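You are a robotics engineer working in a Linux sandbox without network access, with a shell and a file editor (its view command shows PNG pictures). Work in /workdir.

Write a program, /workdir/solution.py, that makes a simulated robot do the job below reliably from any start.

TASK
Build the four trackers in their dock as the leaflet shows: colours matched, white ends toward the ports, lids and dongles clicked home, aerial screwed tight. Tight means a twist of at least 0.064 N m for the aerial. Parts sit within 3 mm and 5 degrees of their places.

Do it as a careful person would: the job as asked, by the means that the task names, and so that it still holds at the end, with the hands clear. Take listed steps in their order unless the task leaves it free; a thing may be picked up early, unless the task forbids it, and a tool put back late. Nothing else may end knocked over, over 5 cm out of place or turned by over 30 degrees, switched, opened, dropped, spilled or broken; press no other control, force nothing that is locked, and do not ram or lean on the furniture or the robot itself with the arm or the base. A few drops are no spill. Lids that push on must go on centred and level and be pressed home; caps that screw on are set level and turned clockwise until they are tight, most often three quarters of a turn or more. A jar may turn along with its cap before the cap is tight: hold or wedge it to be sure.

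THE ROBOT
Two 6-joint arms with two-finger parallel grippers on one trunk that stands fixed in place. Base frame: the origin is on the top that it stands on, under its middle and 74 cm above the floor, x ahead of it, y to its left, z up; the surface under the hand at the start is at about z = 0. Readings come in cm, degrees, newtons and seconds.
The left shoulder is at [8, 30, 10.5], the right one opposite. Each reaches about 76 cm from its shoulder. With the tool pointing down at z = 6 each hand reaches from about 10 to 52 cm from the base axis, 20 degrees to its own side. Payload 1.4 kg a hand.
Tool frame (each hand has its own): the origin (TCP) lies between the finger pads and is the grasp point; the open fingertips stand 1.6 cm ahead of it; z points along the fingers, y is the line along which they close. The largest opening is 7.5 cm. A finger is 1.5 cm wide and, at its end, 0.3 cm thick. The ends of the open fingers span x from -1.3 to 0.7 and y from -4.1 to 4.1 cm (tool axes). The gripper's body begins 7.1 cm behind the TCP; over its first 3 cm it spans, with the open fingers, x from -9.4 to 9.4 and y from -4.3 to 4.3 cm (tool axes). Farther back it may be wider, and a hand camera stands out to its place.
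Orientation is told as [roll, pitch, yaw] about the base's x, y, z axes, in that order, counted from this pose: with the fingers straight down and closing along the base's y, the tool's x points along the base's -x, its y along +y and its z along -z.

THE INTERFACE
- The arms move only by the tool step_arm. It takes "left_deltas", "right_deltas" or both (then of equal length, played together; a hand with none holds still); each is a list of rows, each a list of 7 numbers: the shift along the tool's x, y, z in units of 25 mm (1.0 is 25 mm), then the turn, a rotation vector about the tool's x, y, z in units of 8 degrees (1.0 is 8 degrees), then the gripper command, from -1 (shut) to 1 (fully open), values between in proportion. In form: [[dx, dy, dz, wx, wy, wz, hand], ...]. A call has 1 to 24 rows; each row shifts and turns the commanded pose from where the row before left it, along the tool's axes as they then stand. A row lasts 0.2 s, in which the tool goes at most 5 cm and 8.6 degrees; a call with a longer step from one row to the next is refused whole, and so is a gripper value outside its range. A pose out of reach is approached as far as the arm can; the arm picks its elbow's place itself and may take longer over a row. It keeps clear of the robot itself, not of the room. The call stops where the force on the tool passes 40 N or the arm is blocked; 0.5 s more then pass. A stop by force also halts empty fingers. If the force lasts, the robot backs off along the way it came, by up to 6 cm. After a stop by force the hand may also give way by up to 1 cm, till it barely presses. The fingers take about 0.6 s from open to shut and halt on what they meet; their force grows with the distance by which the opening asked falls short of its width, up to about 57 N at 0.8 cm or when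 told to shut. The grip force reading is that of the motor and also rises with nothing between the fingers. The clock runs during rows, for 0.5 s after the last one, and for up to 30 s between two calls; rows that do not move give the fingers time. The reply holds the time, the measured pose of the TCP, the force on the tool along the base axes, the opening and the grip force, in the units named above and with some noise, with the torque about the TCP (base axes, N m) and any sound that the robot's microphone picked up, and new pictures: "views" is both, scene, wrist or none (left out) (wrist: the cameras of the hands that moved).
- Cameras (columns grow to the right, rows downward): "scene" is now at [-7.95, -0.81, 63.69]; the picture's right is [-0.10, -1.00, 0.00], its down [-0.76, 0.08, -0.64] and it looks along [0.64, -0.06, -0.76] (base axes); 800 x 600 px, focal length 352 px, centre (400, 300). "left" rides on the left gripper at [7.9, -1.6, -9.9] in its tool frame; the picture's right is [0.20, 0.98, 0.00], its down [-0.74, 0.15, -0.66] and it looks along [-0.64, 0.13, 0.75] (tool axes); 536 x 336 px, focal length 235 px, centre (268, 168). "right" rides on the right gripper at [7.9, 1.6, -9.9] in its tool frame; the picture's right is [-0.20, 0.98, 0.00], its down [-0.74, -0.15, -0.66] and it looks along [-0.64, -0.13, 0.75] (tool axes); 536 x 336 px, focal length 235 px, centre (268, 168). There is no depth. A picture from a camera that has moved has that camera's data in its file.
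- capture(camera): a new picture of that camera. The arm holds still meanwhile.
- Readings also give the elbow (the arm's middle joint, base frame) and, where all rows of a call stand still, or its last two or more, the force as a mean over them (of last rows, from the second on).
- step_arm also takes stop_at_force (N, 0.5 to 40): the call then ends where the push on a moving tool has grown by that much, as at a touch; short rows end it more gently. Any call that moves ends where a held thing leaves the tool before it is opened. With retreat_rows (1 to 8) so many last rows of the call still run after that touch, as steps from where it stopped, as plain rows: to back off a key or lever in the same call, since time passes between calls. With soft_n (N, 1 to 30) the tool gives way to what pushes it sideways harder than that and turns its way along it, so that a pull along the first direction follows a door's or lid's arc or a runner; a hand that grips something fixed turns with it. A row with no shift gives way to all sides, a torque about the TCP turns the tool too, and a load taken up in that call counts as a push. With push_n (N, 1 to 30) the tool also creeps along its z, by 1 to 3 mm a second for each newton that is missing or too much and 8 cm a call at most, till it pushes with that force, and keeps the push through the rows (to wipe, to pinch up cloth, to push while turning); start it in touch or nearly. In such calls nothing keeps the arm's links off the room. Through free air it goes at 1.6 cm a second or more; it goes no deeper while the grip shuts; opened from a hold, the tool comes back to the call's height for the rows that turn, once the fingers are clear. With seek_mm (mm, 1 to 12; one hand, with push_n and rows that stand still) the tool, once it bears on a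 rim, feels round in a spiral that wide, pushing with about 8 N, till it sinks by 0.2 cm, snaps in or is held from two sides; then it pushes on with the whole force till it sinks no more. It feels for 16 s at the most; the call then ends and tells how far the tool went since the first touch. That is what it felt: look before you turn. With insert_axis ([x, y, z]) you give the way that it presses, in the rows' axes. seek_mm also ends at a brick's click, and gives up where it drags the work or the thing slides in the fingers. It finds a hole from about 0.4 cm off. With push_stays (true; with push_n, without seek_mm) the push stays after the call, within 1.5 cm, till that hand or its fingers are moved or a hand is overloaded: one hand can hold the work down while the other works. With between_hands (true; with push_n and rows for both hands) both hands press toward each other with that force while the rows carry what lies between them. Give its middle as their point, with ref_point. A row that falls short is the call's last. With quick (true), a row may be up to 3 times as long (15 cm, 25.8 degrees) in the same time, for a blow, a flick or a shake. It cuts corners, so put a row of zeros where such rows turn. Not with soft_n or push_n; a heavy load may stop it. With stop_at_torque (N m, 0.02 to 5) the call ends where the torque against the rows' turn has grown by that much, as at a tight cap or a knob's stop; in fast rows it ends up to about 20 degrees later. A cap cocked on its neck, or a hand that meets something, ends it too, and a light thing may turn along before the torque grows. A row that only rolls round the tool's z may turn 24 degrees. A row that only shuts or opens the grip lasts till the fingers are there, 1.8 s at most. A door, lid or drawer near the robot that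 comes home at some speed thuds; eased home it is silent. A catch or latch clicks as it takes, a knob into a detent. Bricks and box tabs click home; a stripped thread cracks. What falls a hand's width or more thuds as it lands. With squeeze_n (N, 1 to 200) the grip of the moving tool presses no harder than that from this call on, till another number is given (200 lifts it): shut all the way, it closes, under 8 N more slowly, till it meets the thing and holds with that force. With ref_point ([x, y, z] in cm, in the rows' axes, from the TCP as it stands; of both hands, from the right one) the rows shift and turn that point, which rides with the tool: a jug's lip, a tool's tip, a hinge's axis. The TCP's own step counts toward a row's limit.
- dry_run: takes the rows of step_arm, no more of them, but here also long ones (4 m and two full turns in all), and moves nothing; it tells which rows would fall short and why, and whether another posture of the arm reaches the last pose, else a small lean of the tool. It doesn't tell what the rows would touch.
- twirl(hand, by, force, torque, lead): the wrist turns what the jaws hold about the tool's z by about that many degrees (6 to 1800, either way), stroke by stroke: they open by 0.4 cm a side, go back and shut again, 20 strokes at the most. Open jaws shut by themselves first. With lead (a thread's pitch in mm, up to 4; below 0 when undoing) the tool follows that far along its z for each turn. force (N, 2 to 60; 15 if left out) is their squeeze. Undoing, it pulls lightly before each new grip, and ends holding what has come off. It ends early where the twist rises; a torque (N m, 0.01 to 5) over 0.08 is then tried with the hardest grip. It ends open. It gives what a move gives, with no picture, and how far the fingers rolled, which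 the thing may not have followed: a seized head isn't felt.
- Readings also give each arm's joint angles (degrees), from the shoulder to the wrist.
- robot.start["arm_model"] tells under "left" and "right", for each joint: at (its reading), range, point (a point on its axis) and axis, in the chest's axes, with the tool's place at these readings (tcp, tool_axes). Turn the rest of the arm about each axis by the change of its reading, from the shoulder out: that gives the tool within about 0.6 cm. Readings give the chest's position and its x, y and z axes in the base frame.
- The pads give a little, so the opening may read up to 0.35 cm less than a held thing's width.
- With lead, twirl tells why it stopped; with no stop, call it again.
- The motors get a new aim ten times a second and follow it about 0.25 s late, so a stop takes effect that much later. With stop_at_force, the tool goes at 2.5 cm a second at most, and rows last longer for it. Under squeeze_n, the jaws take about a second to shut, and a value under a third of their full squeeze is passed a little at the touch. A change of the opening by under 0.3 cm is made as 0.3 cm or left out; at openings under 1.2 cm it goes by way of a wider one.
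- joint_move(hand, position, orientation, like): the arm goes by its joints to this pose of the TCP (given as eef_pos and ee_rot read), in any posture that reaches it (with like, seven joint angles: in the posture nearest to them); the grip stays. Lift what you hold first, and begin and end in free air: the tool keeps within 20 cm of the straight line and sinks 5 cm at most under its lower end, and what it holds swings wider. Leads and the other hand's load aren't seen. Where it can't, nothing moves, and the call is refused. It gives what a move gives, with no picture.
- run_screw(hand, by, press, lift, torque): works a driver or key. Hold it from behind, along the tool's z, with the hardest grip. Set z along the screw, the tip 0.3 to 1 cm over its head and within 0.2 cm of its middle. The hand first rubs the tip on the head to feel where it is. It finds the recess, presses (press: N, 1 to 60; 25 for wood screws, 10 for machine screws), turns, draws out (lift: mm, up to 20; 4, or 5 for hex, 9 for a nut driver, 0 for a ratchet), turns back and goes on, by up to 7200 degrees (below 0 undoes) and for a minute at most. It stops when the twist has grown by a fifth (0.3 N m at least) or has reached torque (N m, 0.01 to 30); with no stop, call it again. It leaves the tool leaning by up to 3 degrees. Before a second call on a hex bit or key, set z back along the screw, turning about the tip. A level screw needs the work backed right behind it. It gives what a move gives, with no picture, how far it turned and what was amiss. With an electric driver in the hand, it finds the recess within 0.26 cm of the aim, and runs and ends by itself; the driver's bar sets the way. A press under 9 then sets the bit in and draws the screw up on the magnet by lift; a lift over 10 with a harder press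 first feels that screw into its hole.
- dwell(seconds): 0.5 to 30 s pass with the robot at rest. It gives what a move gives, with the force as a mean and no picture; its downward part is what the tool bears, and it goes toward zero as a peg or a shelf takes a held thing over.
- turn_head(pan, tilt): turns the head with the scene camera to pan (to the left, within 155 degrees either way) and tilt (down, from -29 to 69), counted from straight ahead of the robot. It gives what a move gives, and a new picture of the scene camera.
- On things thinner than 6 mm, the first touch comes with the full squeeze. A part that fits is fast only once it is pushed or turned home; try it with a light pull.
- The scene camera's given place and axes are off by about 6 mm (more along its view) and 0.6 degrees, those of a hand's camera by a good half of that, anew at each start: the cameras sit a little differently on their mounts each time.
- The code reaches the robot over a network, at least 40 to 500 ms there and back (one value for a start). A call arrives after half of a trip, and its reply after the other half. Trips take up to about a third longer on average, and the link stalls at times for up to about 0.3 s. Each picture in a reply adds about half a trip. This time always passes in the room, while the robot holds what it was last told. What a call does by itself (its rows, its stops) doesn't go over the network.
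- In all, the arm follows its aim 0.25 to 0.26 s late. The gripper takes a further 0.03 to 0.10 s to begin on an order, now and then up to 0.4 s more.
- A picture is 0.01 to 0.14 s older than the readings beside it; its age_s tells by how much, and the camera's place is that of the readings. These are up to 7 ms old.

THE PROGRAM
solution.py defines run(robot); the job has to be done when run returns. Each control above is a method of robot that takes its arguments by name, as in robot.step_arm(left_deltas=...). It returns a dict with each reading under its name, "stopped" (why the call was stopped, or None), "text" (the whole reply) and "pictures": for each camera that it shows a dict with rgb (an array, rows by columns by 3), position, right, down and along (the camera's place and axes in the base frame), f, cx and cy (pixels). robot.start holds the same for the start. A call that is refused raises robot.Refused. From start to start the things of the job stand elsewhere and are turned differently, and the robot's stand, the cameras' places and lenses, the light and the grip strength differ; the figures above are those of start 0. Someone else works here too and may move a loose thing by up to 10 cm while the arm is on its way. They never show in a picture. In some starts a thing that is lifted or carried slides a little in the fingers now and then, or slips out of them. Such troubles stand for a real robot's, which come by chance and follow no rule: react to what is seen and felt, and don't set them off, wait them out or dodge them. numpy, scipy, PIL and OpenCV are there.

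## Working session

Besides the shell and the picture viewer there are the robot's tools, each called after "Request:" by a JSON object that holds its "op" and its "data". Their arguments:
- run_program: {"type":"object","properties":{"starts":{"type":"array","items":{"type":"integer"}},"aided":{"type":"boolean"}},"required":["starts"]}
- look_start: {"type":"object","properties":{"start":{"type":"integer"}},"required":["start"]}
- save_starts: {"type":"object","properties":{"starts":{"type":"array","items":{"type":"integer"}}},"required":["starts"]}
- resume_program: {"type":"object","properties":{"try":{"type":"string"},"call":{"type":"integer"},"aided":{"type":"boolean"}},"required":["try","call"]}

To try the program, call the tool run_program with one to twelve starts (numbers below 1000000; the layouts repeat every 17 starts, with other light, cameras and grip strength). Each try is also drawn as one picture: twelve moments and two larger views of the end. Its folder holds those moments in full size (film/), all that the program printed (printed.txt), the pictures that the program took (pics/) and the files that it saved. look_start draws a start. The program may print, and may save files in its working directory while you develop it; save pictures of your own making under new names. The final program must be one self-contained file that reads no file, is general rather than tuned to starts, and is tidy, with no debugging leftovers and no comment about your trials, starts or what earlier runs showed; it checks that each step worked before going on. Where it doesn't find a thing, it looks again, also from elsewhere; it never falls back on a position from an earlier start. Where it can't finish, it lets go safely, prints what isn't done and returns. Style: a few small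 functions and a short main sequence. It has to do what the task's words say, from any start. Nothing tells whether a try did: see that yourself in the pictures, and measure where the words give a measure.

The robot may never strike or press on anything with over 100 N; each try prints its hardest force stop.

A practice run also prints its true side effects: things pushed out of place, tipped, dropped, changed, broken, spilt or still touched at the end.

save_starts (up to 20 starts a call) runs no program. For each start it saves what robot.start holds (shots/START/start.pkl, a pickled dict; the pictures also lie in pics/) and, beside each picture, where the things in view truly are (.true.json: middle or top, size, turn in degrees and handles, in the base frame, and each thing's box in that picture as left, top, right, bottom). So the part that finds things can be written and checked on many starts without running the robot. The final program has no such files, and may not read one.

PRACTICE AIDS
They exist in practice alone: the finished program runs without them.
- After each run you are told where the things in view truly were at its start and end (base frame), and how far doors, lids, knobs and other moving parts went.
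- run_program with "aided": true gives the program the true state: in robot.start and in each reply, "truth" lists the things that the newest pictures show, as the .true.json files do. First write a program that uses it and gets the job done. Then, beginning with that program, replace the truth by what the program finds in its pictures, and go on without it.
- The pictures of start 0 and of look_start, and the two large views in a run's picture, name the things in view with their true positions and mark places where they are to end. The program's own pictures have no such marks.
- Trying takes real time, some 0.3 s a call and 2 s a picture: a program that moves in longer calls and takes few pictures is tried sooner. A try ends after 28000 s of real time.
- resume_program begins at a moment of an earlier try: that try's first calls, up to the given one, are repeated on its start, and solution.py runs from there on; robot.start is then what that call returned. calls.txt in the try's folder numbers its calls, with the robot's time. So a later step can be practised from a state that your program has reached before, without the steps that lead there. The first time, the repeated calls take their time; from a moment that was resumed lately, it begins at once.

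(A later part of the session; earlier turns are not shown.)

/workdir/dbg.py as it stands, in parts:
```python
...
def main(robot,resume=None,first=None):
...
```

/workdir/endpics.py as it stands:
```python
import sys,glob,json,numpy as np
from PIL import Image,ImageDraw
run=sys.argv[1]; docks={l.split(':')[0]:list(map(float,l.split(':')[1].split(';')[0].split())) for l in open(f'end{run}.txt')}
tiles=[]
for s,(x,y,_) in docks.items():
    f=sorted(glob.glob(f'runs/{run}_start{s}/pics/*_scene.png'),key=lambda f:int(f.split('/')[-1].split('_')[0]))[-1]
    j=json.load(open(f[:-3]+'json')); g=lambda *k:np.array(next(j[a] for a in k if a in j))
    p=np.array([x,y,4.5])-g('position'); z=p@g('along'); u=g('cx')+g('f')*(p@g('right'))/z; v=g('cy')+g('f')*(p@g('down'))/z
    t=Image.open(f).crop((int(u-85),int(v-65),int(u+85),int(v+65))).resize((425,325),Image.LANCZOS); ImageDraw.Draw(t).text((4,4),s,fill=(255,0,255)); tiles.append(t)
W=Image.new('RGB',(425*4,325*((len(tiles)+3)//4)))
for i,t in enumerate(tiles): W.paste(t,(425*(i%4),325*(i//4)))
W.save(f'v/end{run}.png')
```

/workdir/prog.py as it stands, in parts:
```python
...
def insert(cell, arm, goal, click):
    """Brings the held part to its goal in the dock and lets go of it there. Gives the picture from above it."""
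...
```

View /workdir/v/end082.png

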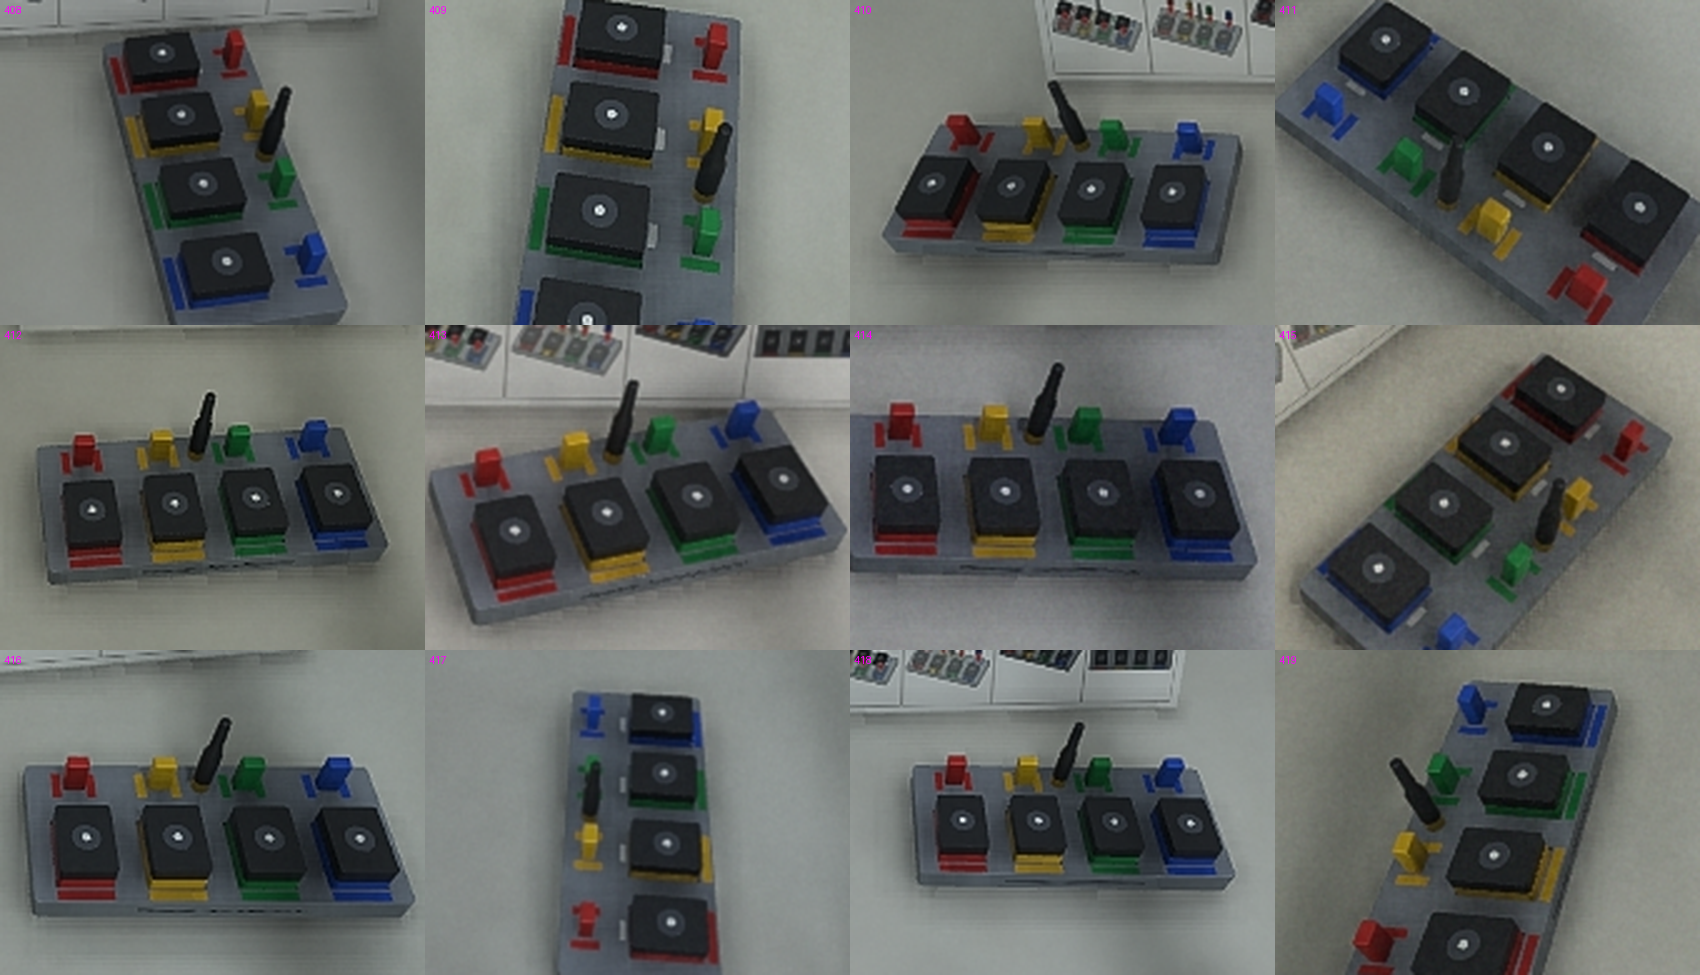

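Request:
{"op": "run_program", "data": {"starts": [420,421,422,423,424,425,426,427,428,429,430,431], "aided": false}}

```text
start 420: the program ran to its end; ended at 1334 s after 471 calls; force stops 0; side effects: none; picture: runs/083_start420/film.png
truly, at the start (base frame, cm): charging dock middle [31.1, -27.0, 1.8], turned -174.0 degrees; red tracker shell middle [53.0, 12.7, 1.0], turned -105.0 degrees; battery middle [8.9, -8.3, 0.8], turned 38.0 degrees; yellow tracker shell middle [19.5, 24.1, 1.0], turned 75.0 degrees; battery middle [41.2, 13.6, 0.8], turned 133.0 degrees; green tracker shell middle [38.2, 3.6, 1.0], turned 39.0 degrees; battery middle [35.6, 27.1, 0.8], turned -50.0 degrees; blue tracker shell middle [26.8, -2.9, 1.0], turned -118.0 degrees; battery middle [36.6, -14.5, 0.8], turned -147.0 degrees; tracker lid middle [14.7, -42.8, 0.7], turned -163.0 degrees; red dongle middle [21.5, -61.1, 0.6], turned 39.0 degrees; tracker lid middle [22.6, -51.4, 0.7], turned -101.0 degrees; yellow dongle middle [37.6, -39.0, 0.6], turned 157.0 degrees; tracker lid middle [44.5, -43.2, 0.7], turned -52.0 degrees; green dongle middle [22.3, -44.3, 0.6], turned -2.0 degrees; tracker lid middle [61.4, -56.3, 0.7], turned 87.0 degrees
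truly, at the end (base frame, cm): charging dock middle [31.1, -27.0, 1.8], turned -174.0 degrees; red tracker shell middle [41.4, -23.7, 3.0], turned -174.0 degrees; yellow tracker shell middle [34.3, -24.5, 3.0], turned -173.0 degrees; green tracker shell middle [27.4, -25.3, 3.0], turned -174.0 degrees; battery middle [41.3, -23.5, 3.8], turned -174.0 degrees; blue tracker shell middle [20.5, -26.0, 3.0], turned -174.0 degrees; tracker lid middle [41.4, -23.7, 4.3], turned -174.0 degrees; red dongle middle [42.0, -30.2, 3.8], turned -173.0 degrees; tracker lid middle [27.4, -25.3, 4.3], turned 7.0 degrees; yellow dongle middle [35.1, -31.0, 3.8], turned -173.0 degrees; tracker lid middle [20.5, -26.0, 4.3], turned 7.0 degrees; green dongle middle [28.1, -31.8, 3.9], turned 6.0 degrees; tracker lid middle [34.3, -24.5, 4.3], turned 7.0 degrees; blue dongle middle [21.2, -32.5, 3.8], turned -174.0 degrees; aerial middle [31.6, -31.4, 6.9], turned -129.0 degrees; leaflet middle [59.2, -16.1, 13.3], turned -92.0 degrees
All four trackers are built.

start 421: the program ran to its end; ended at 1401 s after 473 calls; force stops 0; side effects: none; picture: runs/083_start421/film.png
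truly, at the start (base frame, cm): charging dock middle [17.9, -14.5, 1.8], turned -180.0 degrees; red tracker shell middle [25.7, -3.4, 1.0], turned -92.0 degrees; battery middle [46.8, 16.3, 0.8], turned 40.0 degrees; yellow tracker shell middle [47.4, 27.9, 1.0], turned 61.0 degrees; battery middle [25.6, 11.3, 0.8], turned 93.0 degrees; green tracker shell middle [14.2, 14.2, 1.0], turned 98.0 degrees; battery middle [29.0, 4.1, 0.8], turned 167.0 degrees; blue tracker shell middle [52.1, 8.6, 1.0], turned 91.0 degrees; battery middle [43.6, -15.2, 0.8], turned -89.0 degrees; tracker lid middle [47.5, -62.3, 0.7], turned 58.0 degrees; red dongle middle [44.2, -29.0, 0.6], turned -83.0 degrees; tracker lid middle [31.5, -31.3, 0.7], turned -177.0 degrees; yellow dongle middle [24.6, -58.0, 0.6], turned -120.0 degrees; tracker lid middle [45.0, -21.7, 0.7], turned -81.0 degrees; green dongle middle [47.9, -48.4, 0.6], turned 117.0 degrees; tracker lid middle [32.0, -47.0, 0.7], turned -65.0 degrees
truly, at the end (base frame, cm): charging dock middle [18.0, -12.1, 1.8], turned -177.0 degrees; red tracker shell middle [28.3, -9.4, 3.0], turned -177.0 degrees; yellow tracker shell middle [21.3, -9.7, 3.0], turned -177.0 degrees; green tracker shell middle [14.3, -10.1, 3.0], turned -177.0 degrees; blue tracker shell middle [7.4, -10.5, 3.0], turned -177.0 degrees; tracker lid middle [21.3, -9.7, 4.3], turned -177.0 degrees; red dongle middle [28.7, -15.9, 3.8], turned 3.0 degrees; tracker lid middle [28.3, -9.4, 4.3], turned -177.0 degrees; yellow dongle middle [21.7, -16.3, 3.8], turned 3.0 degrees; tracker lid middle [14.3, -10.1, 4.3], turned 3.0 degrees; green dongle middle [14.7, -16.7, 3.8], turned -177.0 degrees; tracker lid middle [7.4, -10.5, 4.3], turned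 3.0 degrees; blue dongle middle [7.7, -17.0, 3.8], turned -177.0 degrees; aerial middle [18.2, -16.5, 6.9], turned -87.0 degrees; leaflet middle [63.0, -21.6, 13.3], turned -87.0 degrees
Trying again: it does not get down beside the dock.
All four trackers are built.

start 422: the program ran to its end; ended at 1318 s after 451 calls; force stops 0; side effects: none; picture: runs/083_start422/film.png
truly, at the start (base frame, cm): charging dock middle [39.0, -14.9, 1.8], turned -101.0 degrees; red tracker shell middle [35.1, 25.1, 1.0], turned 82.0 degrees; battery middle [30.4, 8.7, 0.8], turned 149.0 degrees; yellow tracker shell middle [9.2, 10.6, 1.0], turned 155.0 degrees; battery middle [18.8, -8.8, 0.8], turned 143.0 degrees; green tracker shell middle [39.4, 10.0, 1.0], turned 121.0 degrees; battery middle [47.8, 10.0, 0.8], turned 67.0 degrees; blue tracker shell middle [21.4, 0.0, 1.0], turned -88.0 degrees; battery middle [10.5, 3.6, 0.8], turned 100.0 degrees; tracker lid middle [50.8, -58.4, 0.7], turned 18.0 degrees; red dongle middle [37.3, -41.1, 0.6], turned 173.0 degrees; tracker lid middle [21.7, -21.0, 0.7], turned 150.0 degrees; yellow dongle middle [42.2, -47.7, 0.6], turned -13.0 degrees; tracker lid middle [42.7, -40.3, 0.7], turned -172.0 degrees; tracker lid middle [41.2, -70.0, 0.7], turned 21.0 degrees; blue dongle middle [28.6, -44.7, 0.6], turned 8.0 degrees
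truly, at the end (base frame, cm): charging dock middle [39.0, -14.9, 1.8], turned -101.0 degrees; red tracker shell middle [38.8, -4.2, 3.0], turned -101.0 degrees; yellow tracker shell middle [37.5, -11.1, 3.0], turned -101.0 degrees; green tracker shell middle [36.2, -17.9, 3.0], turned -101.0 degrees; battery middle [38.6, -4.2, 3.8], turned -101.0 degrees; blue tracker shell middle [34.8, -24.8, 3.0], turned -101.0 degrees; battery middle [37.3, -11.0, 3.8], turned -101.0 degrees; tracker lid middle [38.8, -4.2, 4.3], turned 79.0 degrees; red dongle middle [45.3, -5.4, 3.8], turned -101.0 degrees; tracker lid middle [34.8, -24.8, 4.3], turned 79.0 degrees; yellow dongle middle [44.0, -12.3, 3.8], turned -101.0 degrees; tracker lid middle [36.2, -17.9, 4.3], turned -101.0 degrees; green dongle middle [42.7, -19.2, 3.8], turned 79.0 degrees; tracker lid middle [37.5, -11.1, 4.3], turned 79.0 degrees; blue dongle middle [41.3, -26.0, 3.8], turned 79.0 degrees; aerial middle [43.3, -15.7, 6.9], turned 79.0 degrees
All four trackers are built.

start 423: the program ran to its end; ended at 1638 s after 518 calls; force stops 0; side effects: none; picture: runs/083_start423/film.png
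truly, at the start (base frame, cm): charging dock middle [22.5, -23.9, 1.8], turned 107.0 degrees; red tracker shell middle [44.6, -11.3, 1.0], turned -87.0 degrees; battery middle [44.4, 26.4, 0.8], turned 120.0 degrees; yellow tracker shell middle [15.5, -0.8, 1.0], turned 111.0 degrees; battery middle [40.1, 8.6, 0.8], turned -136.0 degrees; green tracker shell middle [18.0, 9.5, 1.0], turned 53.0 degrees; battery middle [44.6, -1.8, 0.8], turned -153.0 degrees; blue tracker shell middle [31.6, 24.4, 1.0], turned 96.0 degrees; battery middle [28.1, 13.2, 0.8], turned 7.0 degrees; tracker lid middle [38.3, -25.3, 0.7], turned -87.0 degrees; red dongle middle [50.9, -66.5, 0.6], turned 175.0 degrees; tracker lid middle [40.2, -67.2, 0.7], turned 171.0 degrees; yellow dongle middle [43.6, -35.6, 0.6], turned -129.0 degrees; tracker lid middle [38.1, -43.2, 0.7], turned 99.0 degrees; green dongle middle [52.5, -52.9, 0.6], turned 12.0 degrees; tracker lid middle [37.5, -51.8, 0.7], turned -160.0 degrees
truly, at the end (base frame, cm): charging dock middle [22.5, -23.9, 1.8], turned 107.0 degrees; red tracker shell middle [27.6, -33.3, 3.0], turned 107.0 degrees; battery middle [21.8, -13.2, 3.8], turned 106.0 degrees; yellow tracker shell middle [25.6, -26.6, 3.0], turned 107.0 degrees; battery middle [27.8, -33.2, 3.8], turned 106.0 degrees; green tracker shell middle [23.6, -20.0, 3.0], turned 107.0 degrees; battery middle [25.8, -26.6, 3.8], turned 107.0 degrees; blue tracker shell middle [21.6, -13.3, 3.0], turned 106.0 degrees; battery middle [23.9, -19.9, 3.8], turned 107.0 degrees; tracker lid middle [25.6, -26.6, 4.3], turned -74.0 degrees; red dongle middle [21.3, -35.2, 3.8], turned -74.0 degrees; tracker lid middle [21.6, -13.3, 4.3], turned -74.0 degrees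; yellow dongle middle [19.3, -28.5, 3.8], turned -73.0 degrees; tracker lid middle [27.6, -33.3, 4.3], turned 107.0 degrees; green dongle middle [17.3, -21.8, 3.8], turned -73.0 degrees; tracker lid middle [23.6, -20.0, 4.3], turned -74.0 degrees
Trying again: it has slipped from the fingers.
Trying again: it has slipped from the fingers.
All four trackers are built.

start 424: the program ran to its end; ended at 1146 s after 406 calls; force stops 0; side effects: none; picture: runs/083_start424/film.png
truly, at the start (base frame, cm): charging dock middle [33.0, -20.0, 1.8], turned -90.0 degrees; red tracker shell middle [52.2, 11.3, 1.0], turned 7.0 degrees; battery middle [39.0, 1.1, 0.8], turned 153.0 degrees; yellow tracker shell middle [30.9, 5.3, 1.0], turned 152.0 degrees; battery middle [19.6, 21.5, 0.8], turned 121.0 degrees; green tracker shell middle [44.8, -17.1, 1.0], turned -122.0 degrees; battery middle [36.4, 13.3, 0.8], turned -54.0 degrees; blue tracker shell middle [20.2, -16.8, 1.0], turned -51.0 degrees; battery middle [47.3, -5.4, 0.8], turned -78.0 degrees; tracker lid middle [45.9, -33.1, 0.7], turned -133.0 degrees; red dongle middle [21.1, -30.4, 0.6], turned -63.0 degrees; tracker lid middle [61.4, -49.9, 0.7], turned 7.0 degrees; yellow dongle middle [39.8, -46.8, 0.6], turned 10.0 degrees; tracker lid middle [21.3, -38.0, 0.7], turned 172.0 degrees; green dongle middle [12.9, -52.5, 0.6], turned 80.0 degrees; tracker lid middle [31.2, -45.9, 0.7], turned -158.0 degrees
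truly, at the end (base frame, cm): charging dock middle [33.0, -20.0, 1.8], turned -90.0 degrees; red tracker shell middle [30.9, -9.5, 3.0], turned -90.0 degrees; battery middle [30.6, -30.4, 3.8], turned -90.0 degrees; yellow tracker shell middle [30.8, -16.5, 3.0], turned -90.0 degrees; battery middle [30.7, -16.5, 3.8], turned -90.0 degrees; green tracker shell middle [30.8, -23.5, 3.0], turned -90.0 degrees; battery middle [30.7, -9.6, 3.8], turned -90.0 degrees; blue tracker shell middle [30.8, -30.5, 3.0], turned -90.0 degrees; battery middle [30.6, -23.6, 3.8], turned -90.0 degrees; tracker lid middle [30.8, -30.5, 4.3], turned 90.0 degrees; red dongle middle [37.4, -9.5, 3.8], turned -90.0 degrees; tracker lid middle [30.9, -9.5, 4.3], turned 90.0 degrees; yellow dongle middle [37.4, -16.5, 3.8], turned 90.0 degrees; tracker lid middle [30.8, -23.5, 4.3], turned 90.0 degrees; green dongle middle [37.4, -23.5, 3.8], turned 90.0 degrees; tracker lid middle [30.8, -16.5, 4.3], turned -90.0 degrees
All four trackers are built.

start 425: the program ran to its end; ended at 1334 s after 450 calls; force stops 0; side effects: none; picture: runs/083_start425/film.png
truly, at the start (base frame, cm): charging dock middle [28.6, -16.1, 1.8], turned -172.0 degrees; red tracker shell middle [44.8, 1.7, 1.0], turned -11.0 degrees; battery middle [20.7, 28.2, 0.8], turned 116.0 degrees; yellow tracker shell middle [36.3, 0.0, 1.0], turned -15.0 degrees; battery middle [32.7, 11.1, 0.8], turned -128.0 degrees; green tracker shell middle [30.3, 28.0, 1.0], turned -135.0 degrees; battery middle [39.0, 25.7, 0.8], turned -97.0 degrees; blue tracker shell middle [39.7, 35.3, 1.0], turned 149.0 degrees; battery middle [16.1, 8.8, 0.8], turned 122.0 degrees; tracker lid middle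 [25.8, -30.3, 0.7], turned -66.0 degrees; red dongle middle [35.5, -36.2, 0.6], turned 174.0 degrees; yellow dongle middle [43.5, -29.7, 0.6], turned -172.0 degrees; tracker lid middle [60.3, -38.8, 0.7], turned 59.0 degrees; green dongle middle [52.0, -36.7, 0.6], turned -174.0 degrees; tracker lid middle [49.0, -54.0, 0.7], turned 9.0 degrees; blue dongle middle [49.4, -45.0, 0.6], turned 43.0 degrees
truly, at the end (base frame, cm): charging dock middle [28.6, -16.1, 1.8], turned -172.0 degrees; red tracker shell middle [38.6, -12.5, 3.0], turned -172.0 degrees; battery middle [38.6, -12.4, 3.8], turned -172.0 degrees; yellow tracker shell middle [31.8, -13.5, 3.0], turned -172.0 degrees; battery middle [31.7, -13.3, 3.8], turned -172.0 degrees; green tracker shell middle [24.8, -14.5, 3.0], turned -172.0 degrees; battery middle [24.8, -14.4, 3.8], turned -171.0 degrees; blue tracker shell middle [17.8, -15.5, 3.0], turned -172.0 degrees; battery middle [17.8, -15.3, 3.8], turned -172.0 degrees; tracker lid middle [17.8, -15.5, 4.3], turned 9.0 degrees; red dongle middle [39.6, -19.0, 3.8], turned -171.0 degrees; tracker lid middle [24.8, -14.5, 4.3], turned -171.0 degrees; yellow dongle middle [32.7, -20.0, 3.8], turned -171.0 degrees; tracker lid middle [38.6, -12.5, 4.3], turned 8.0 degrees; green dongle middle [25.7, -21.0, 3.8], turned -171.0 degrees; tracker lid middle [31.8, -13.5, 4.3], turned -172.0 degrees
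All four trackers are built.

start 426: the program ran to its end; ended at 1158 s after 309 calls; force stops 0; side effects: none; picture: runs/083_start426/film.png
truly, at the start (base frame, cm): charging dock middle [22.2, -8.9, 1.8], turned 170.0 degrees; red tracker shell middle [54.4, 41.6, 1.0], turned -157.0 degrees; battery middle [34.2, 36.0, 0.8], turned -62.0 degrees; yellow tracker shell middle [19.8, 27.1, 1.0], turned -114.0 degrees; battery middle [20.9, 18.6, 0.8], turned -157.0 degrees; green tracker shell middle [12.2, 6.7, 1.0], turned 64.0 degrees; battery middle [26.2, 11.5, 0.8], turned 133.0 degrees; blue tracker shell middle [35.7, 5.6, 1.0], turned -55.0 degrees; battery middle [33.9, 27.1, 0.8], turned -3.0 degrees; tracker lid middle [44.8, -6.9, 0.7], turned 114.0 degrees; red dongle middle [45.7, -22.6, 0.6], turned 63.0 degrees; tracker lid middle [22.7, -29.9, 0.7], turned 110.0 degrees; yellow dongle middle [49.7, -34.8, 0.6], turned -80.0 degrees; tracker lid middle [43.4, -15.4, 0.7], turned -45.0 degrees; green dongle middle [47.4, -29.6, 0.6], turned -100.0 degrees; tracker lid middle [60.2, -29.1, 0.7], turned 122.0 degrees
truly, at the end (base frame, cm): charging dock middle [24.4, -6.8, 1.8], turned 170.0 degrees; red tracker shell middle [54.4, 41.6, 1.0], turned -157.0 degrees; battery middle [34.2, 36.0, 0.8], turned -62.0 degrees; yellow tracker shell middle [19.8, 27.1, 1.0], turned -114.0 degrees; battery middle [20.9, 18.6, 0.8], turned -157.0 degrees; green tracker shell middle [12.2, 6.7, 1.0], turned 64.0 degrees; battery middle [26.2, 11.5, 0.8], turned 133.0 degrees; blue tracker shell middle [35.7, 5.6, 1.0], turned -55.0 degrees; battery middle [33.9, 27.1, 0.8], turned -3.0 degrees; tracker lid middle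 [44.8, -6.9, 0.7], turned 114.0 degrees; red dongle middle [45.7, -22.6, 0.6], turned 63.0 degrees; tracker lid middle [22.7, -29.9, 0.7], turned 110.0 degrees; yellow dongle middle [49.7, -34.8, 0.6], turned -80.0 degrees; tracker lid middle [43.4, -15.4, 0.7], turned -45.0 degrees; green dongle middle [47.4, -29.6, 0.6], turned -100.0 degrees; tracker lid middle [60.2, -29.1, 0.7], turned 122.0 degrees
Trying again: the dock is not where it was.
Trying again: the dock is not where it was.
Trying again: the dock is not where it was.
Trying again: the dock is not where it was.
Trying again: the dock is not where it was.
Trying again: the dock is not where it was.
Trying again: the dock is not where it was.
Trying again: the dock is not where it was.
Trying again: the dock is not where it was.
Stopped, because the dock is not where it was.
Not done: the aerial, red shell, yellow shell, green shell, blue shell, red battery, yellow battery, green battery, blue battery, red lid, yellow lid, green lid, blue lid, red dongle, yellow dongle, green dongle, blue dongle, tightening the aerial

start 427: the program ran to its end; ended at 1390 s after 468 calls; force stops 0; side effects: none; picture: runs/083_start427/film.png
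truly, at the start (base frame, cm): charging dock middle [37.2, 30.4, 1.8], turned -93.0 degrees; red tracker shell middle [19.9, 33.7, 1.0], turned 80.0 degrees; battery middle [26.4, 44.8, 0.8], turned -172.0 degrees; yellow tracker shell middle [21.8, 68.1, 1.0], turned 107.0 degrees; battery middle [31.5, 53.3, 0.8], turned 86.0 degrees; green tracker shell middle [38.2, 52.1, 1.0], turned 4.0 degrees; battery middle [22.8, 57.6, 0.8], turned 124.0 degrees; blue tracker shell middle [19.4, 44.7, 1.0], turned 156.0 degrees; battery middle [56.0, 43.9, 0.8], turned -121.0 degrees; tracker lid middle [48.8, -21.8, 0.7], turned 78.0 degrees; red dongle middle [36.1, -6.8, 0.6], turned -50.0 degrees; tracker lid middle [31.8, 0.6, 0.7], turned -76.0 degrees; yellow dongle middle [6.2, 7.0, 0.6], turned 37.0 degrees; tracker lid middle [31.8, 9.3, 0.7], turned -152.0 degrees; green dongle middle [13.3, -3.3, 0.6], turned 101.0 degrees; tracker lid middle [40.0, 2.8, 0.7], turned 91.0 degrees
truly, at the end (base frame, cm): charging dock middle [37.2, 30.4, 1.8], turned -93.0 degrees; red tracker shell middle [35.5, 41.1, 3.0], turned -93.0 degrees; yellow tracker shell middle [35.2, 34.1, 3.0], turned -92.0 degrees; green tracker shell middle [34.8, 27.1, 3.0], turned -93.0 degrees; blue tracker shell middle [34.6, 20.1, 3.0], turned -93.0 degrees; tracker lid middle [35.5, 41.1, 4.3], turned 87.0 degrees; red dongle middle [42.0, 40.8, 3.8], turned -92.0 degrees; tracker lid middle [34.6, 20.1, 4.3], turned -92.0 degrees; yellow dongle middle [41.7, 33.8, 3.8], turned 88.0 degrees; tracker lid middle [34.8, 27.1, 4.3], turned 87.0 degrees; green dongle middle [41.4, 26.7, 3.8], turned 88.0 degrees; tracker lid middle [35.2, 34.1, 4.3], turned 87.0 degrees; blue dongle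 middle [41.1, 19.8, 3.8], turned -93.0 degrees; aerial middle [41.6, 30.2, 6.9], turned 134.0 degrees; dongle holder middle [28.2, -23.6, 0.9], turned -100.0 degrees; spirit level middle [20.5, -50.5, 0.9], turned 7.0 degrees
Trying again: it has slipped from the fingers.
Trying again: it has slipped from the fingers.
All four trackers are built.

start 428: the program ran to its end; ended at 1432 s after 512 calls; force stops 0; side effects: none; picture: runs/083_start428/film.png
truly, at the start (base frame, cm): charging dock middle [23.0, -9.8, 1.8], turned 50.0 degrees; red tracker shell middle [19.8, 22.8, 1.0], turned -179.0 degrees; battery middle [-1.2, 8.6, 0.8], turned -134.0 degrees; yellow tracker shell middle [-12.4, 0.6, 1.0], turned -127.0 degrees; battery middle [14.2, 4.3, 0.8], turned 57.0 degrees; green tracker shell middle [8.2, 14.8, 1.0], turned 12.0 degrees; battery middle [20.1, 7.8, 0.8], turned 153.0 degrees; blue tracker shell middle [-6.5, -16.7, 1.0], turned 81.0 degrees; battery middle [25.6, 12.3, 0.8], turned 162.0 degrees; tracker lid middle [57.1, -24.8, 0.7], turned 118.0 degrees; tracker lid middle [27.7, -30.3, 0.7], turned -43.0 degrees; yellow dongle middle [66.6, -32.4, 0.7], turned 144.0 degrees; tracker lid middle [47.9, -16.1, 0.7], turned -117.0 degrees; green dongle middle [38.7, -35.7, 0.6], turned 115.0 degrees; tracker lid middle [39.0, -12.9, 0.7], turned -65.0 degrees; blue dongle middle [47.1, -33.9, 0.6], turned -74.0 degrees
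truly, at the end (base frame, cm): charging dock middle [23.0, -9.7, 1.8], turned 50.0 degrees; red tracker shell middle [18.1, -19.2, 3.0], turned 51.0 degrees; battery middle [31.6, -3.2, 3.8], turned 50.0 degrees; yellow tracker shell middle [22.5, -13.9, 3.0], turned 50.0 degrees; green tracker shell middle [27.0, -8.4, 3.0], turned 50.0 degrees; blue tracker shell middle [31.5, -3.1, 3.0], turned 50.0 degrees; battery middle [27.1, -8.5, 3.8], turned 51.0 degrees; tracker lid middle [31.5, -3.1, 4.3], turned 50.0 degrees; red dongle middle [12.9, -15.0, 3.8], turned 50.0 degrees; tracker lid middle [22.5, -13.9, 4.3], turned 50.0 degrees; yellow dongle middle [17.4, -9.6, 3.8], turned -130.0 degrees; tracker lid middle [27.0, -8.4, 4.3], turned -130.0 degrees; green dongle middle [21.9, -4.2, 3.8], turned -130.0 degrees; tracker lid middle [18.1, -19.2, 4.3], turned 50.0 degrees; blue dongle middle [26.3, 1.1, 3.8], turned -130.0 degrees; aerial middle [19.7, -6.9, 6.9], turned -83.0 degrees
Trying again: it is not to be seen in the fingers.
All four trackers are built.

start 429: the program ran to its end; ended at 1278 s after 459 calls; force stops 0; side effects: none; picture: runs/083_start429/film.png
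truly, at the start (base frame, cm): charging dock middle [31.4, -15.8, 1.8], turned -86.0 degrees; red tracker shell middle [45.7, -11.1, 1.0], turned 82.0 degrees; battery middle [48.7, 25.9, 0.8], turned 35.0 degrees; yellow tracker shell middle [14.9, -3.0, 1.0], turned 108.0 degrees; battery middle [12.0, 17.0, 0.8], turned -39.0 degrees; green tracker shell middle [12.8, -13.1, 1.0], turned 34.0 degrees; battery middle [44.7, -2.4, 0.8], turned -36.0 degrees; blue tracker shell middle [46.1, 6.9, 1.0], turned -33.0 degrees; battery middle [30.0, 13.8, 0.8], turned -119.0 degrees; tracker lid middle [15.9, -22.8, 0.7], turned 65.0 degrees; red dongle middle [22.9, -52.0, 0.6], turned 24.0 degrees; tracker lid middle [27.2, -41.1, 0.7], turned 38.0 degrees; yellow dongle middle [28.6, -53.7, 0.6], turned 95.0 degrees; tracker lid middle [44.7, -32.7, 0.7], turned 80.0 degrees; green dongle middle [16.4, -30.4, 0.6], turned -165.0 degrees; tracker lid middle [45.2, -43.6, 0.7], turned -177.0 degrees
truly, at the end (base frame, cm): charging dock middle [31.4, -15.8, 1.8], turned -86.0 degrees; red tracker shell middle [28.5, -5.5, 3.0], turned -86.0 degrees; battery middle [28.3, -5.6, 3.8], turned -85.0 degrees; yellow tracker shell middle [29.0, -12.5, 3.0], turned -86.0 degrees; battery middle [28.9, -12.5, 3.8], turned -86.0 degrees; green tracker shell middle [29.6, -19.5, 3.0], turned -86.0 degrees; battery middle [29.8, -26.4, 3.8], turned -85.0 degrees; blue tracker shell middle [30.0, -26.4, 3.0], turned -86.0 degrees; battery middle [29.3, -19.5, 3.8], turned -86.0 degrees; tracker lid middle [28.5, -5.5, 4.3], turned 94.0 degrees; red dongle middle [35.0, -5.0, 3.8], turned 94.0 degrees; tracker lid middle [29.0, -12.5, 4.3], turned -85.0 degrees; yellow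 dongle middle [35.5, -12.0, 3.8], turned 94.0 degrees; tracker lid middle [30.0, -26.4, 4.3], turned -86.0 degrees; green dongle middle [36.1, -19.0, 3.8], turned -86.0 degrees; tracker lid middle [29.6, -19.5, 4.3], turned -86.0 degrees
Trying again: it has slipped from the fingers.
All four trackers are built.

start 430: the program ran to its end; ended at 1936 s after 663 calls; force stops 0; side effects: none; picture: runs/083_start430/film.png
truly, at the start (base frame, cm): charging dock middle [37.5, -19.6, 1.8], turned -77.0 degrees; red tracker shell middle [39.7, 4.2, 1.0], turned 9.0 degrees; battery middle [31.3, 4.4, 0.8], turned 60.0 degrees; yellow tracker shell middle [12.2, -12.8, 1.0], turned -174.0 degrees; battery middle [35.5, 17.9, 0.8], turned 158.0 degrees; green tracker shell middle [39.4, 29.0, 1.0], turned -16.0 degrees; battery middle [50.5, 21.9, 0.8], turned 28.0 degrees; blue tracker shell middle [9.5, 14.7, 1.0], turned -146.0 degrees; battery middle [13.9, -0.9, 0.8], turned -32.0 degrees; tracker lid middle [19.1, -43.4, 0.7], turned 84.0 degrees; red dongle middle [49.5, -64.8, 0.6], turned 75.0 degrees; tracker lid middle [28.2, -44.3, 0.7], turned -89.0 degrees; yellow dongle middle [38.9, -46.0, 0.6], turned -104.0 degrees; tracker lid middle [20.0, -22.7, 0.7], turned -119.0 degrees; green dongle middle [48.7, -51.0, 0.6], turned -106.0 degrees; tracker lid middle [8.9, -48.0, 0.7], turned -119.0 degrees
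truly, at the end (base frame, cm): charging dock middle [30.9, -14.2, 1.8], turned -74.0 degrees; red tracker shell middle [25.8, -4.8, 3.0], turned -74.0 degrees; yellow tracker shell middle [27.7, -11.6, 3.0], turned -74.0 degrees; green tracker shell middle [29.8, -18.3, 3.0], turned -74.0 degrees; blue tracker shell middle [31.7, -24.9, 3.0], turned -74.0 degrees; tracker lid middle [25.8, -4.8, 4.3], turned 106.0 degrees; red dongle middle [32.2, -2.9, 3.8], turned 106.0 degrees; tracker lid middle [29.8, -18.3, 4.3], turned -74.0 degrees; yellow dongle middle [34.1, -9.7, 3.8], turned 105.0 degrees; tracker lid middle [27.7, -11.6, 4.3], turned -74.0 degrees; green dongle middle [36.1, -16.4, 3.8], turned 106.0 degrees; tracker lid middle [31.7, -24.9, 4.3], turned -74.0 degrees; blue dongle middle [38.0, -23.1, 3.8], turned -74.0 degrees; aerial middle [35.1, -13.0, 6.9], turned -28.0 degrees; leaflet middle [60.0, -21.2, 13.3], turned -88.0 degrees
Trying again: the left hand cannot see the dock.
Trying again: it has slipped from the fingers.
Trying again: it has slipped from the fingers.
Trying again: it is not to be seen in the fingers.
Trying again: an arm found no clear way.
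All four trackers are built.

start 431: the program ran to its end; ended at 1366 s after 364 calls; force stops 0; side effects: none; picture: runs/083_start431/film.png
truly, at the start (base frame, cm): charging dock middle [32.5, -21.6, 1.8], turned -92.0 degrees; red tracker shell middle [19.3, -26.5, 1.0], turned 9.0 degrees; battery middle [21.4, -11.5, 0.8], turned 46.0 degrees; yellow tracker shell middle [30.8, 32.0, 1.0], turned -11.0 degrees; battery middle [16.8, 1.8, 0.8], turned -45.0 degrees; green tracker shell middle [48.2, 13.5, 1.0], turned -180.0 degrees; battery middle [31.9, 7.8, 0.8], turned -115.0 degrees; blue tracker shell middle [41.2, 1.6, 1.0], turned -102.0 degrees; battery middle [36.3, 15.8, 0.8], turned -67.0 degrees; tracker lid middle [33.9, -49.5, 0.7], turned 10.0 degrees; red dongle middle [31.4, -40.4, 0.6], turned 136.0 degrees; tracker lid middle [17.8, -42.9, 0.7], turned 82.0 degrees; yellow dongle middle [47.2, -24.5, 0.6], turned 76.0 degrees; tracker lid middle [46.3, -13.9, 0.7], turned -38.0 degrees; green dongle middle [50.8, -48.8, 0.6], turned 97.0 degrees; tracker lid middle [43.1, -41.6, 0.7], turned -39.0 degrees
truly, at the end (base frame, cm): charging dock middle [33.2, -17.1, 1.8], turned -92.0 degrees; red tracker shell middle [19.3, -26.5, 1.0], turned 9.0 degrees; battery middle [21.4, -11.5, 0.8], turned 46.0 degrees; yellow tracker shell middle [30.8, 32.0, 1.0], turned -11.0 degrees; battery middle [17.5, 1.5, 0.8], turned -19.0 degrees; green tracker shell middle [48.2, 13.5, 1.0], turned -180.0 degrees; battery middle [31.9, 7.8, 0.8], turned -115.0 degrees; blue tracker shell middle [41.2, 1.6, 1.0], turned -102.0 degrees; battery middle [36.3, 15.8, 0.8], turned -67.0 degrees; tracker lid middle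 [33.9, -49.5, 0.7], turned 10.0 degrees; red dongle middle [31.4, -40.4, 0.6], turned 136.0 degrees; tracker lid middle [17.8, -42.9, 0.7], turned 82.0 degrees; yellow dongle middle [47.2, -24.5, 0.6], turned 76.0 degrees; tracker lid middle [46.3, -13.9, 0.7], turned -38.0 degrees; green dongle middle [50.8, -48.8, 0.6], turned 97.0 degrees; tracker lid middle [43.1, -41.6, 0.7], turned -39.0 degrees
Trying again: the dock is not where it was.
Trying again: the dock is not where it was.
Trying again: the dock is not where it was.
Trying again: the dock is not where it was.
Trying again: the dock is not where it was.
Trying again: the dock is not where it was.
Trying again: the dock is not where it was.
Trying again: the dock is not where it was.
Trying again: the dock is not where it was.
Stopped, because the dock is not where it was.
Not done: the aerial, red shell, yellow shell, green shell, blue shell, red battery, yellow battery, green battery, blue battery, red lid, yellow lid, green lid, blue lid, red dongle, yellow dongle, green dongle, blue dongle, tightening the aerial
```

```bash
cd /workdir; head -75 runs/083_start426/calls.txt | awk '{printf "%s:%s:%s ", $1,$2,substr($4,1,4)}'; echo; ls runs/083_start426/pics | grep png | head -60 | tr '\n' ' '; cat res.sh; grep -n "def main" -A40 dbg.py
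```

```text
1:3.7:step 2:7.2:step 3:9.8:turn 4:13.8:turn 5:17.2:turn 6:19.8:turn 7:22.0:turn 8:39.9:step 9:41.0:step 10:47.4:step 11:49.6:step 12:52.6:step 13:56.1:step 14:59.1:step 15:63.0:step 16:67.8:step 17:71.9:step 18:78.2:step 19:80.2:step 20:85.7:step 21:88.5:step 22:91.5:step 23:94.1:step 24:98.5:step 25:101.1:turn 26:105.0:turn 27:108.3:turn 28:111.0:turn 29:113.2:turn 30:128.6:step 31:132.9:step 32:137.9:step 33:140.4:step 34:143.2:step 35:146.0:step 36:148.1:step 37:149.9:step 38:153.4:step 39:155.6:step 40:157.8:step 41:160.8:step 42:162.2:step 43:163.6:step 44:165.4:step 45:168.9:step 46:170.2:join 47:171.3:join 48:175.7:step 49:181.7:step 50:186.5:step 51:192.1:step 52:200.7:step 53:203.3:turn 54:207.3:turn 55:210.7:turn 56:213.4:turn 57:215.6:turn 58:228.9:step 59:231.7:step 60:234.5:step 61:237.4:step 62:238.5:step 63:240.9:step 64:242.6:step 65:247.3:step 66:249.4:step 67:252.3:step 68:255.2:step 69:256.5:step 70:257.8:step 71:259.5:step 72:264.9:step 73:266.0:join 74:267.1:join 75:270.5:step 
000_left.png 000_right.png 000_scene.png 004_scene.png 005_scene.png 006_scene.png 007_scene.png 008_scene.png 011_left.png 014_left.png 015_left.png 017_left.png 018_left.png 020_left.png 023_right.png 026_right.png 027_right.png 029_right.png 030_right.png 032_right.png 035_scene.png 036_scene.png 037_scene.png 038_scene.png 039_scene.png 040_left.png 043_right.png 045_right.png 046_right.png 051_right.png 058_right.png 063_right.png 066_right.png 068_right.png 071_scene.png 072_scene.png 073_scene.png 074_scene.png 075_scene.png 076_right.png 078_right.png 079_right.png 085_right.png 092_right.png 096_right.png 099_right.png 102_right.png 104_scene.png 105_scene.png 106_scene.png 107_scene.png 108_scene.png 109_right.png 112_right.png 113_right.png 117_right.png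 124_right.png 128_right.png 131_right.png 132_right.png #!/bin/bash
# res.sh run call [stop-condition]
cat > /workdir/solution.py <<EOT
import sys
sys.path.insert(0, '/workdir')
import dbg
dbg.VERB, dbg.KEEP = True, True
dbg.STOP=lambda c,n: ${3:-False}
def run(robot):
    dbg.main(robot,'/workdir/runs/$1/ck/$2.pkl')
EOT
156:def main(robot,resume=None,first=None):
157-    try:
158-        if resume:
159-            c=restore(robot,resume); prog.get_ready=lambda cell:None; C=prog.Cell
160-            class Fake(C):
161-                def __new__(k,r): return c
162-            prog.Cell=Fake; c.tight=bool(c.fitted)
163-            if first: first(c)
164-        prog.run(robot)
165-    except SystemExit: pass
166-    except Exception: pr(traceback.format_exc()[-900:])
167-    say('END real %.0fs'%(time.time()-S['t0'])); builtins.print('calls',S['n'],'fitted',len(S['cell'].fitted),'real %.0fs'%(time.time()-S['t0']))
```

View /workdir/runs/083_start426/film.png

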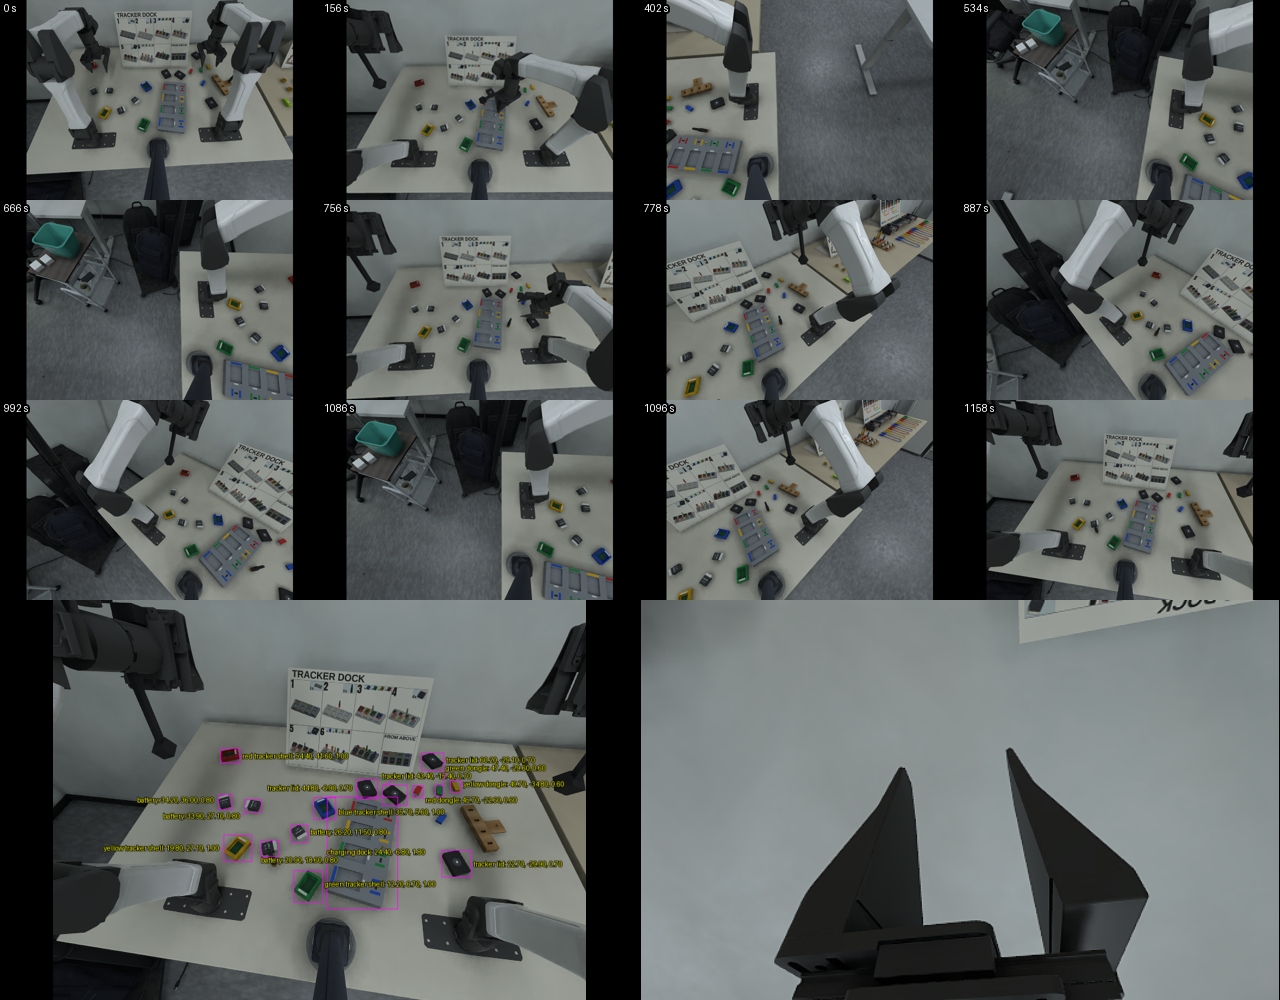

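```bash
cd /workdir && cat > solution.py <<'E'
import sys
sys.path.insert(0, '/workdir')
import dbg
dbg.VERB, dbg.KEEP = True, True
dbg.STOP=lambda c,n: n>75
def run(robot):
    dbg.main(robot)
E
grep -n "sight_dock\|def true_dock\|STOP" -A7 dbg.py | cut -c1-220 | head -70; sed -n '/^def fit_model/,/^def recognise/p' prog.py | head -60
```

```text
65:wrap(Cell,'sight_dock',b_sd,a_sd)
66-def a_survey(r,x,c,*a,**k):
67-    D=tdock(); say('survey',len(c.loose),'dock',err(D,c.dock) if D is not None else '', ' '.join('%s%s:%.2f'%((t.name[1] or '')[:1],t.kind[:3],t.quality) for t in c.loose))
68-wrap(Cell,'survey',None,a_survey)
69-wrap(Cell,'calibrate',lambda c,a:say('calibrate',a.name),lambda r,x,c,a:say('calibrated',(c.belief*UNKNOWN)[9:].reshape(2,18)[int(a.side<0)]))
70-def names(c): return ' '.join('%s%s:%.2f'%((t.name[1] or '')[:1],t.kind[:3],t.quality) for t in c.loose)
71-wrap(Cell,'explore',lambda c:say('explore; lacks',[n for n in STOCK if c.lacks(n,SURE)]),lambda r,x,c:say('explored',len(c.loose),names(c)))
72-def a_notice(r,x,c,shot,reach):
--
145:    if STOP and STOP(c,name): raise SystemExit
146-    key=(name,place[0,3])
147-    if key not in SAB['done'] and name[0] in SAB['kinds']: SAB['done'].add(key); SAB['todo']=int(SAB['rng'].random()<SAB['p'])
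148-wrap(prog,'install',b_install)
149-def restore(robot,path):
150-    d,arms,(loose,fitted),S['n']=pickle.load(open(path,'rb')); c=Cell.__new__(Cell); c.__dict__.update(d,robot=robot,reply=robot.start,arms=[],loose=[Thing(*t[:3]) for t in loose],fitted=[Thing(*t[:3]) for t in fitte
151-    for t,u in zip(c.loose,loose): t.perched=len(u)>3 and u[3]
152-    for a in arms:
--
155:VERB,KEEP,STOP=False,False,None
156-def main(robot,resume=None,first=None):
157-    try:
158-        if resume:
159-            c=restore(robot,resume); prog.get_ready=lambda cell:None; C=prog.Cell
160-            class Fake(C):
161-                def __new__(k,r): return c
162-            prog.Cell=Fake; c.tight=bool(c.fitted)
def fit_model(shot, model, T, covariance, others=(), pivot=None):
    return fit(shot, lambda T: expected_edges(shot, model, T, others), T, covariance, pivot)


def resemblance(seen, colour, strictness=1):
    """From 1 down to 0. Pale colours are told by their tinge, since a shadow changes their brightness."""
    light = np.array([seen.mean(), colour.mean()]) + .1
    tinge = (np.array([seen, colour]) + .1) / light[:, None] - 1
    off = strictness * norm(tinge[0] - tinge[1]) / (.03 + .04 / light[1] + .4 * norm(tinge[1]))
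    return 1 / (1 + off ** 2 + (np.log(light[0] / light[1]) / .6) ** 2)


def likeness(shot, model, T):
    """How well the colours of a model's upper faces agree with the picture; small marks count extra."""
    above, eye = T[:3, 3] + [0, 0, 1000], shot.T[:3, 3]
    rays = unit(grid(*[np.linspace(-1, 1, 41) * norm(model.half)] * 2, [-1000]))
    depth, colour = model.cast(T, above, rays)
    patches = np.float32(colour.sum(1) * (depth < 1e5)).reshape(41, 41)
    inner = (cv2.morphologyEx(patches, cv2.MORPH_GRADIENT, np.ones((3, 3))).ravel() == 0) & (depth < 1e5)
    inner &= (colour != PLUG[1]).any(1)
    points, colour = above + rays[inner] * depth[inner, None], colour[inner]
    uv = shot.pixels(points)[None]
    free = sample(shot.free, uv)[0] > .99
    shown = free & (abs(model.cast(T, eye, unit(points - eye))[0] - norm(points - eye, axis=1)) < .05)
    seen, patches = sample(shot.rgb, uv)[0], [shown & (colour == c).all(1) for c in np.unique(colour[shown], axis=0)]
    marks = [resemblance(np.median(seen[patch], 0), colour[patch][0]) for patch in patches]
    return np.average(marks, weights=np.sqrt(np.sum(patches, 1))) * min(1, .3 + free.mean()) if marks else 0.


def plug_shows(shot, model, T, others):
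    """Above 0 if a dongle's plug, dull or glinting, has a sharp outline; below 0 if there is a soft shadow at most."""
    points, across, _ = expected_edges(shot, Model(model.half, Prism(*PLUG)), T, [(model, T), *others])
    plug = apply(inv(T), points)[:, 2] < -1.45
    light = np.log(profiles(shot.rgb, shot.pixels(points[plug]), across[plug], np.arange(-5, 5.1, .5)).mean(2) + .07)
    sharpness = abs(light[:, 8:-4] - light[:, 4:-8] - (light[:, 12:] - light[:, :-12]) / 3).max(1)
    return (np.minimum(sharpness / .12, 1) - .5).sum() / max(plug.sum(), 6)


def merits(shot, name, poses, others=()):
    """How well each of several poses explains the patches of a picture in which they differ."""
    model, lying = MODELS[name], name[0] == 'dongle' and abs(poses[0][2, 2]) < .7
    corners = np.vstack([shot.pixels(apply(T, CORNERS * model.half)) for T in poses])
    uv = grid(*np.linspace(corners.min(0) - 5, corners.max(0) + 5, 60).T)
    uv, area = uv[sample(shot.free, uv[None])[0] > .99], np.prod(uv[61] - uv[0])
    seen = sample(shot.rgb, uv[None])[0]
    merit = np.array([16 * plug_shows(shot, model, T, others) if lying else 0. for T in poses])
    colours = np.stack([render([(model, T), *others], shot.T[:3, 3], shot.rays(uv))[1] for T in poses], 1)
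    bare = (colours == 1).all((1, 2)) & (seen.min(1) > .75 * seen.max(1))
    table = np.median(seen[bare], 0) if bare.any() else 1
    for patch in np.unique(colours, axis=0):
        here = seen[(colours == patch).all((1, 2))]
        typical = np.median(here, 0) / table
        marks = np.log([resemblance(typical, colour, 2.2) for colour in patch])
        marks -= 8 * np.minimum(norm(tint(typical) - tint(patch), axis=1), .6) ** 2
        merit += marks * len(here) / (len(here) + 40 / area)
    return merit


def recognise(shot, name, T, covariance, others=(), margin=.3):
```

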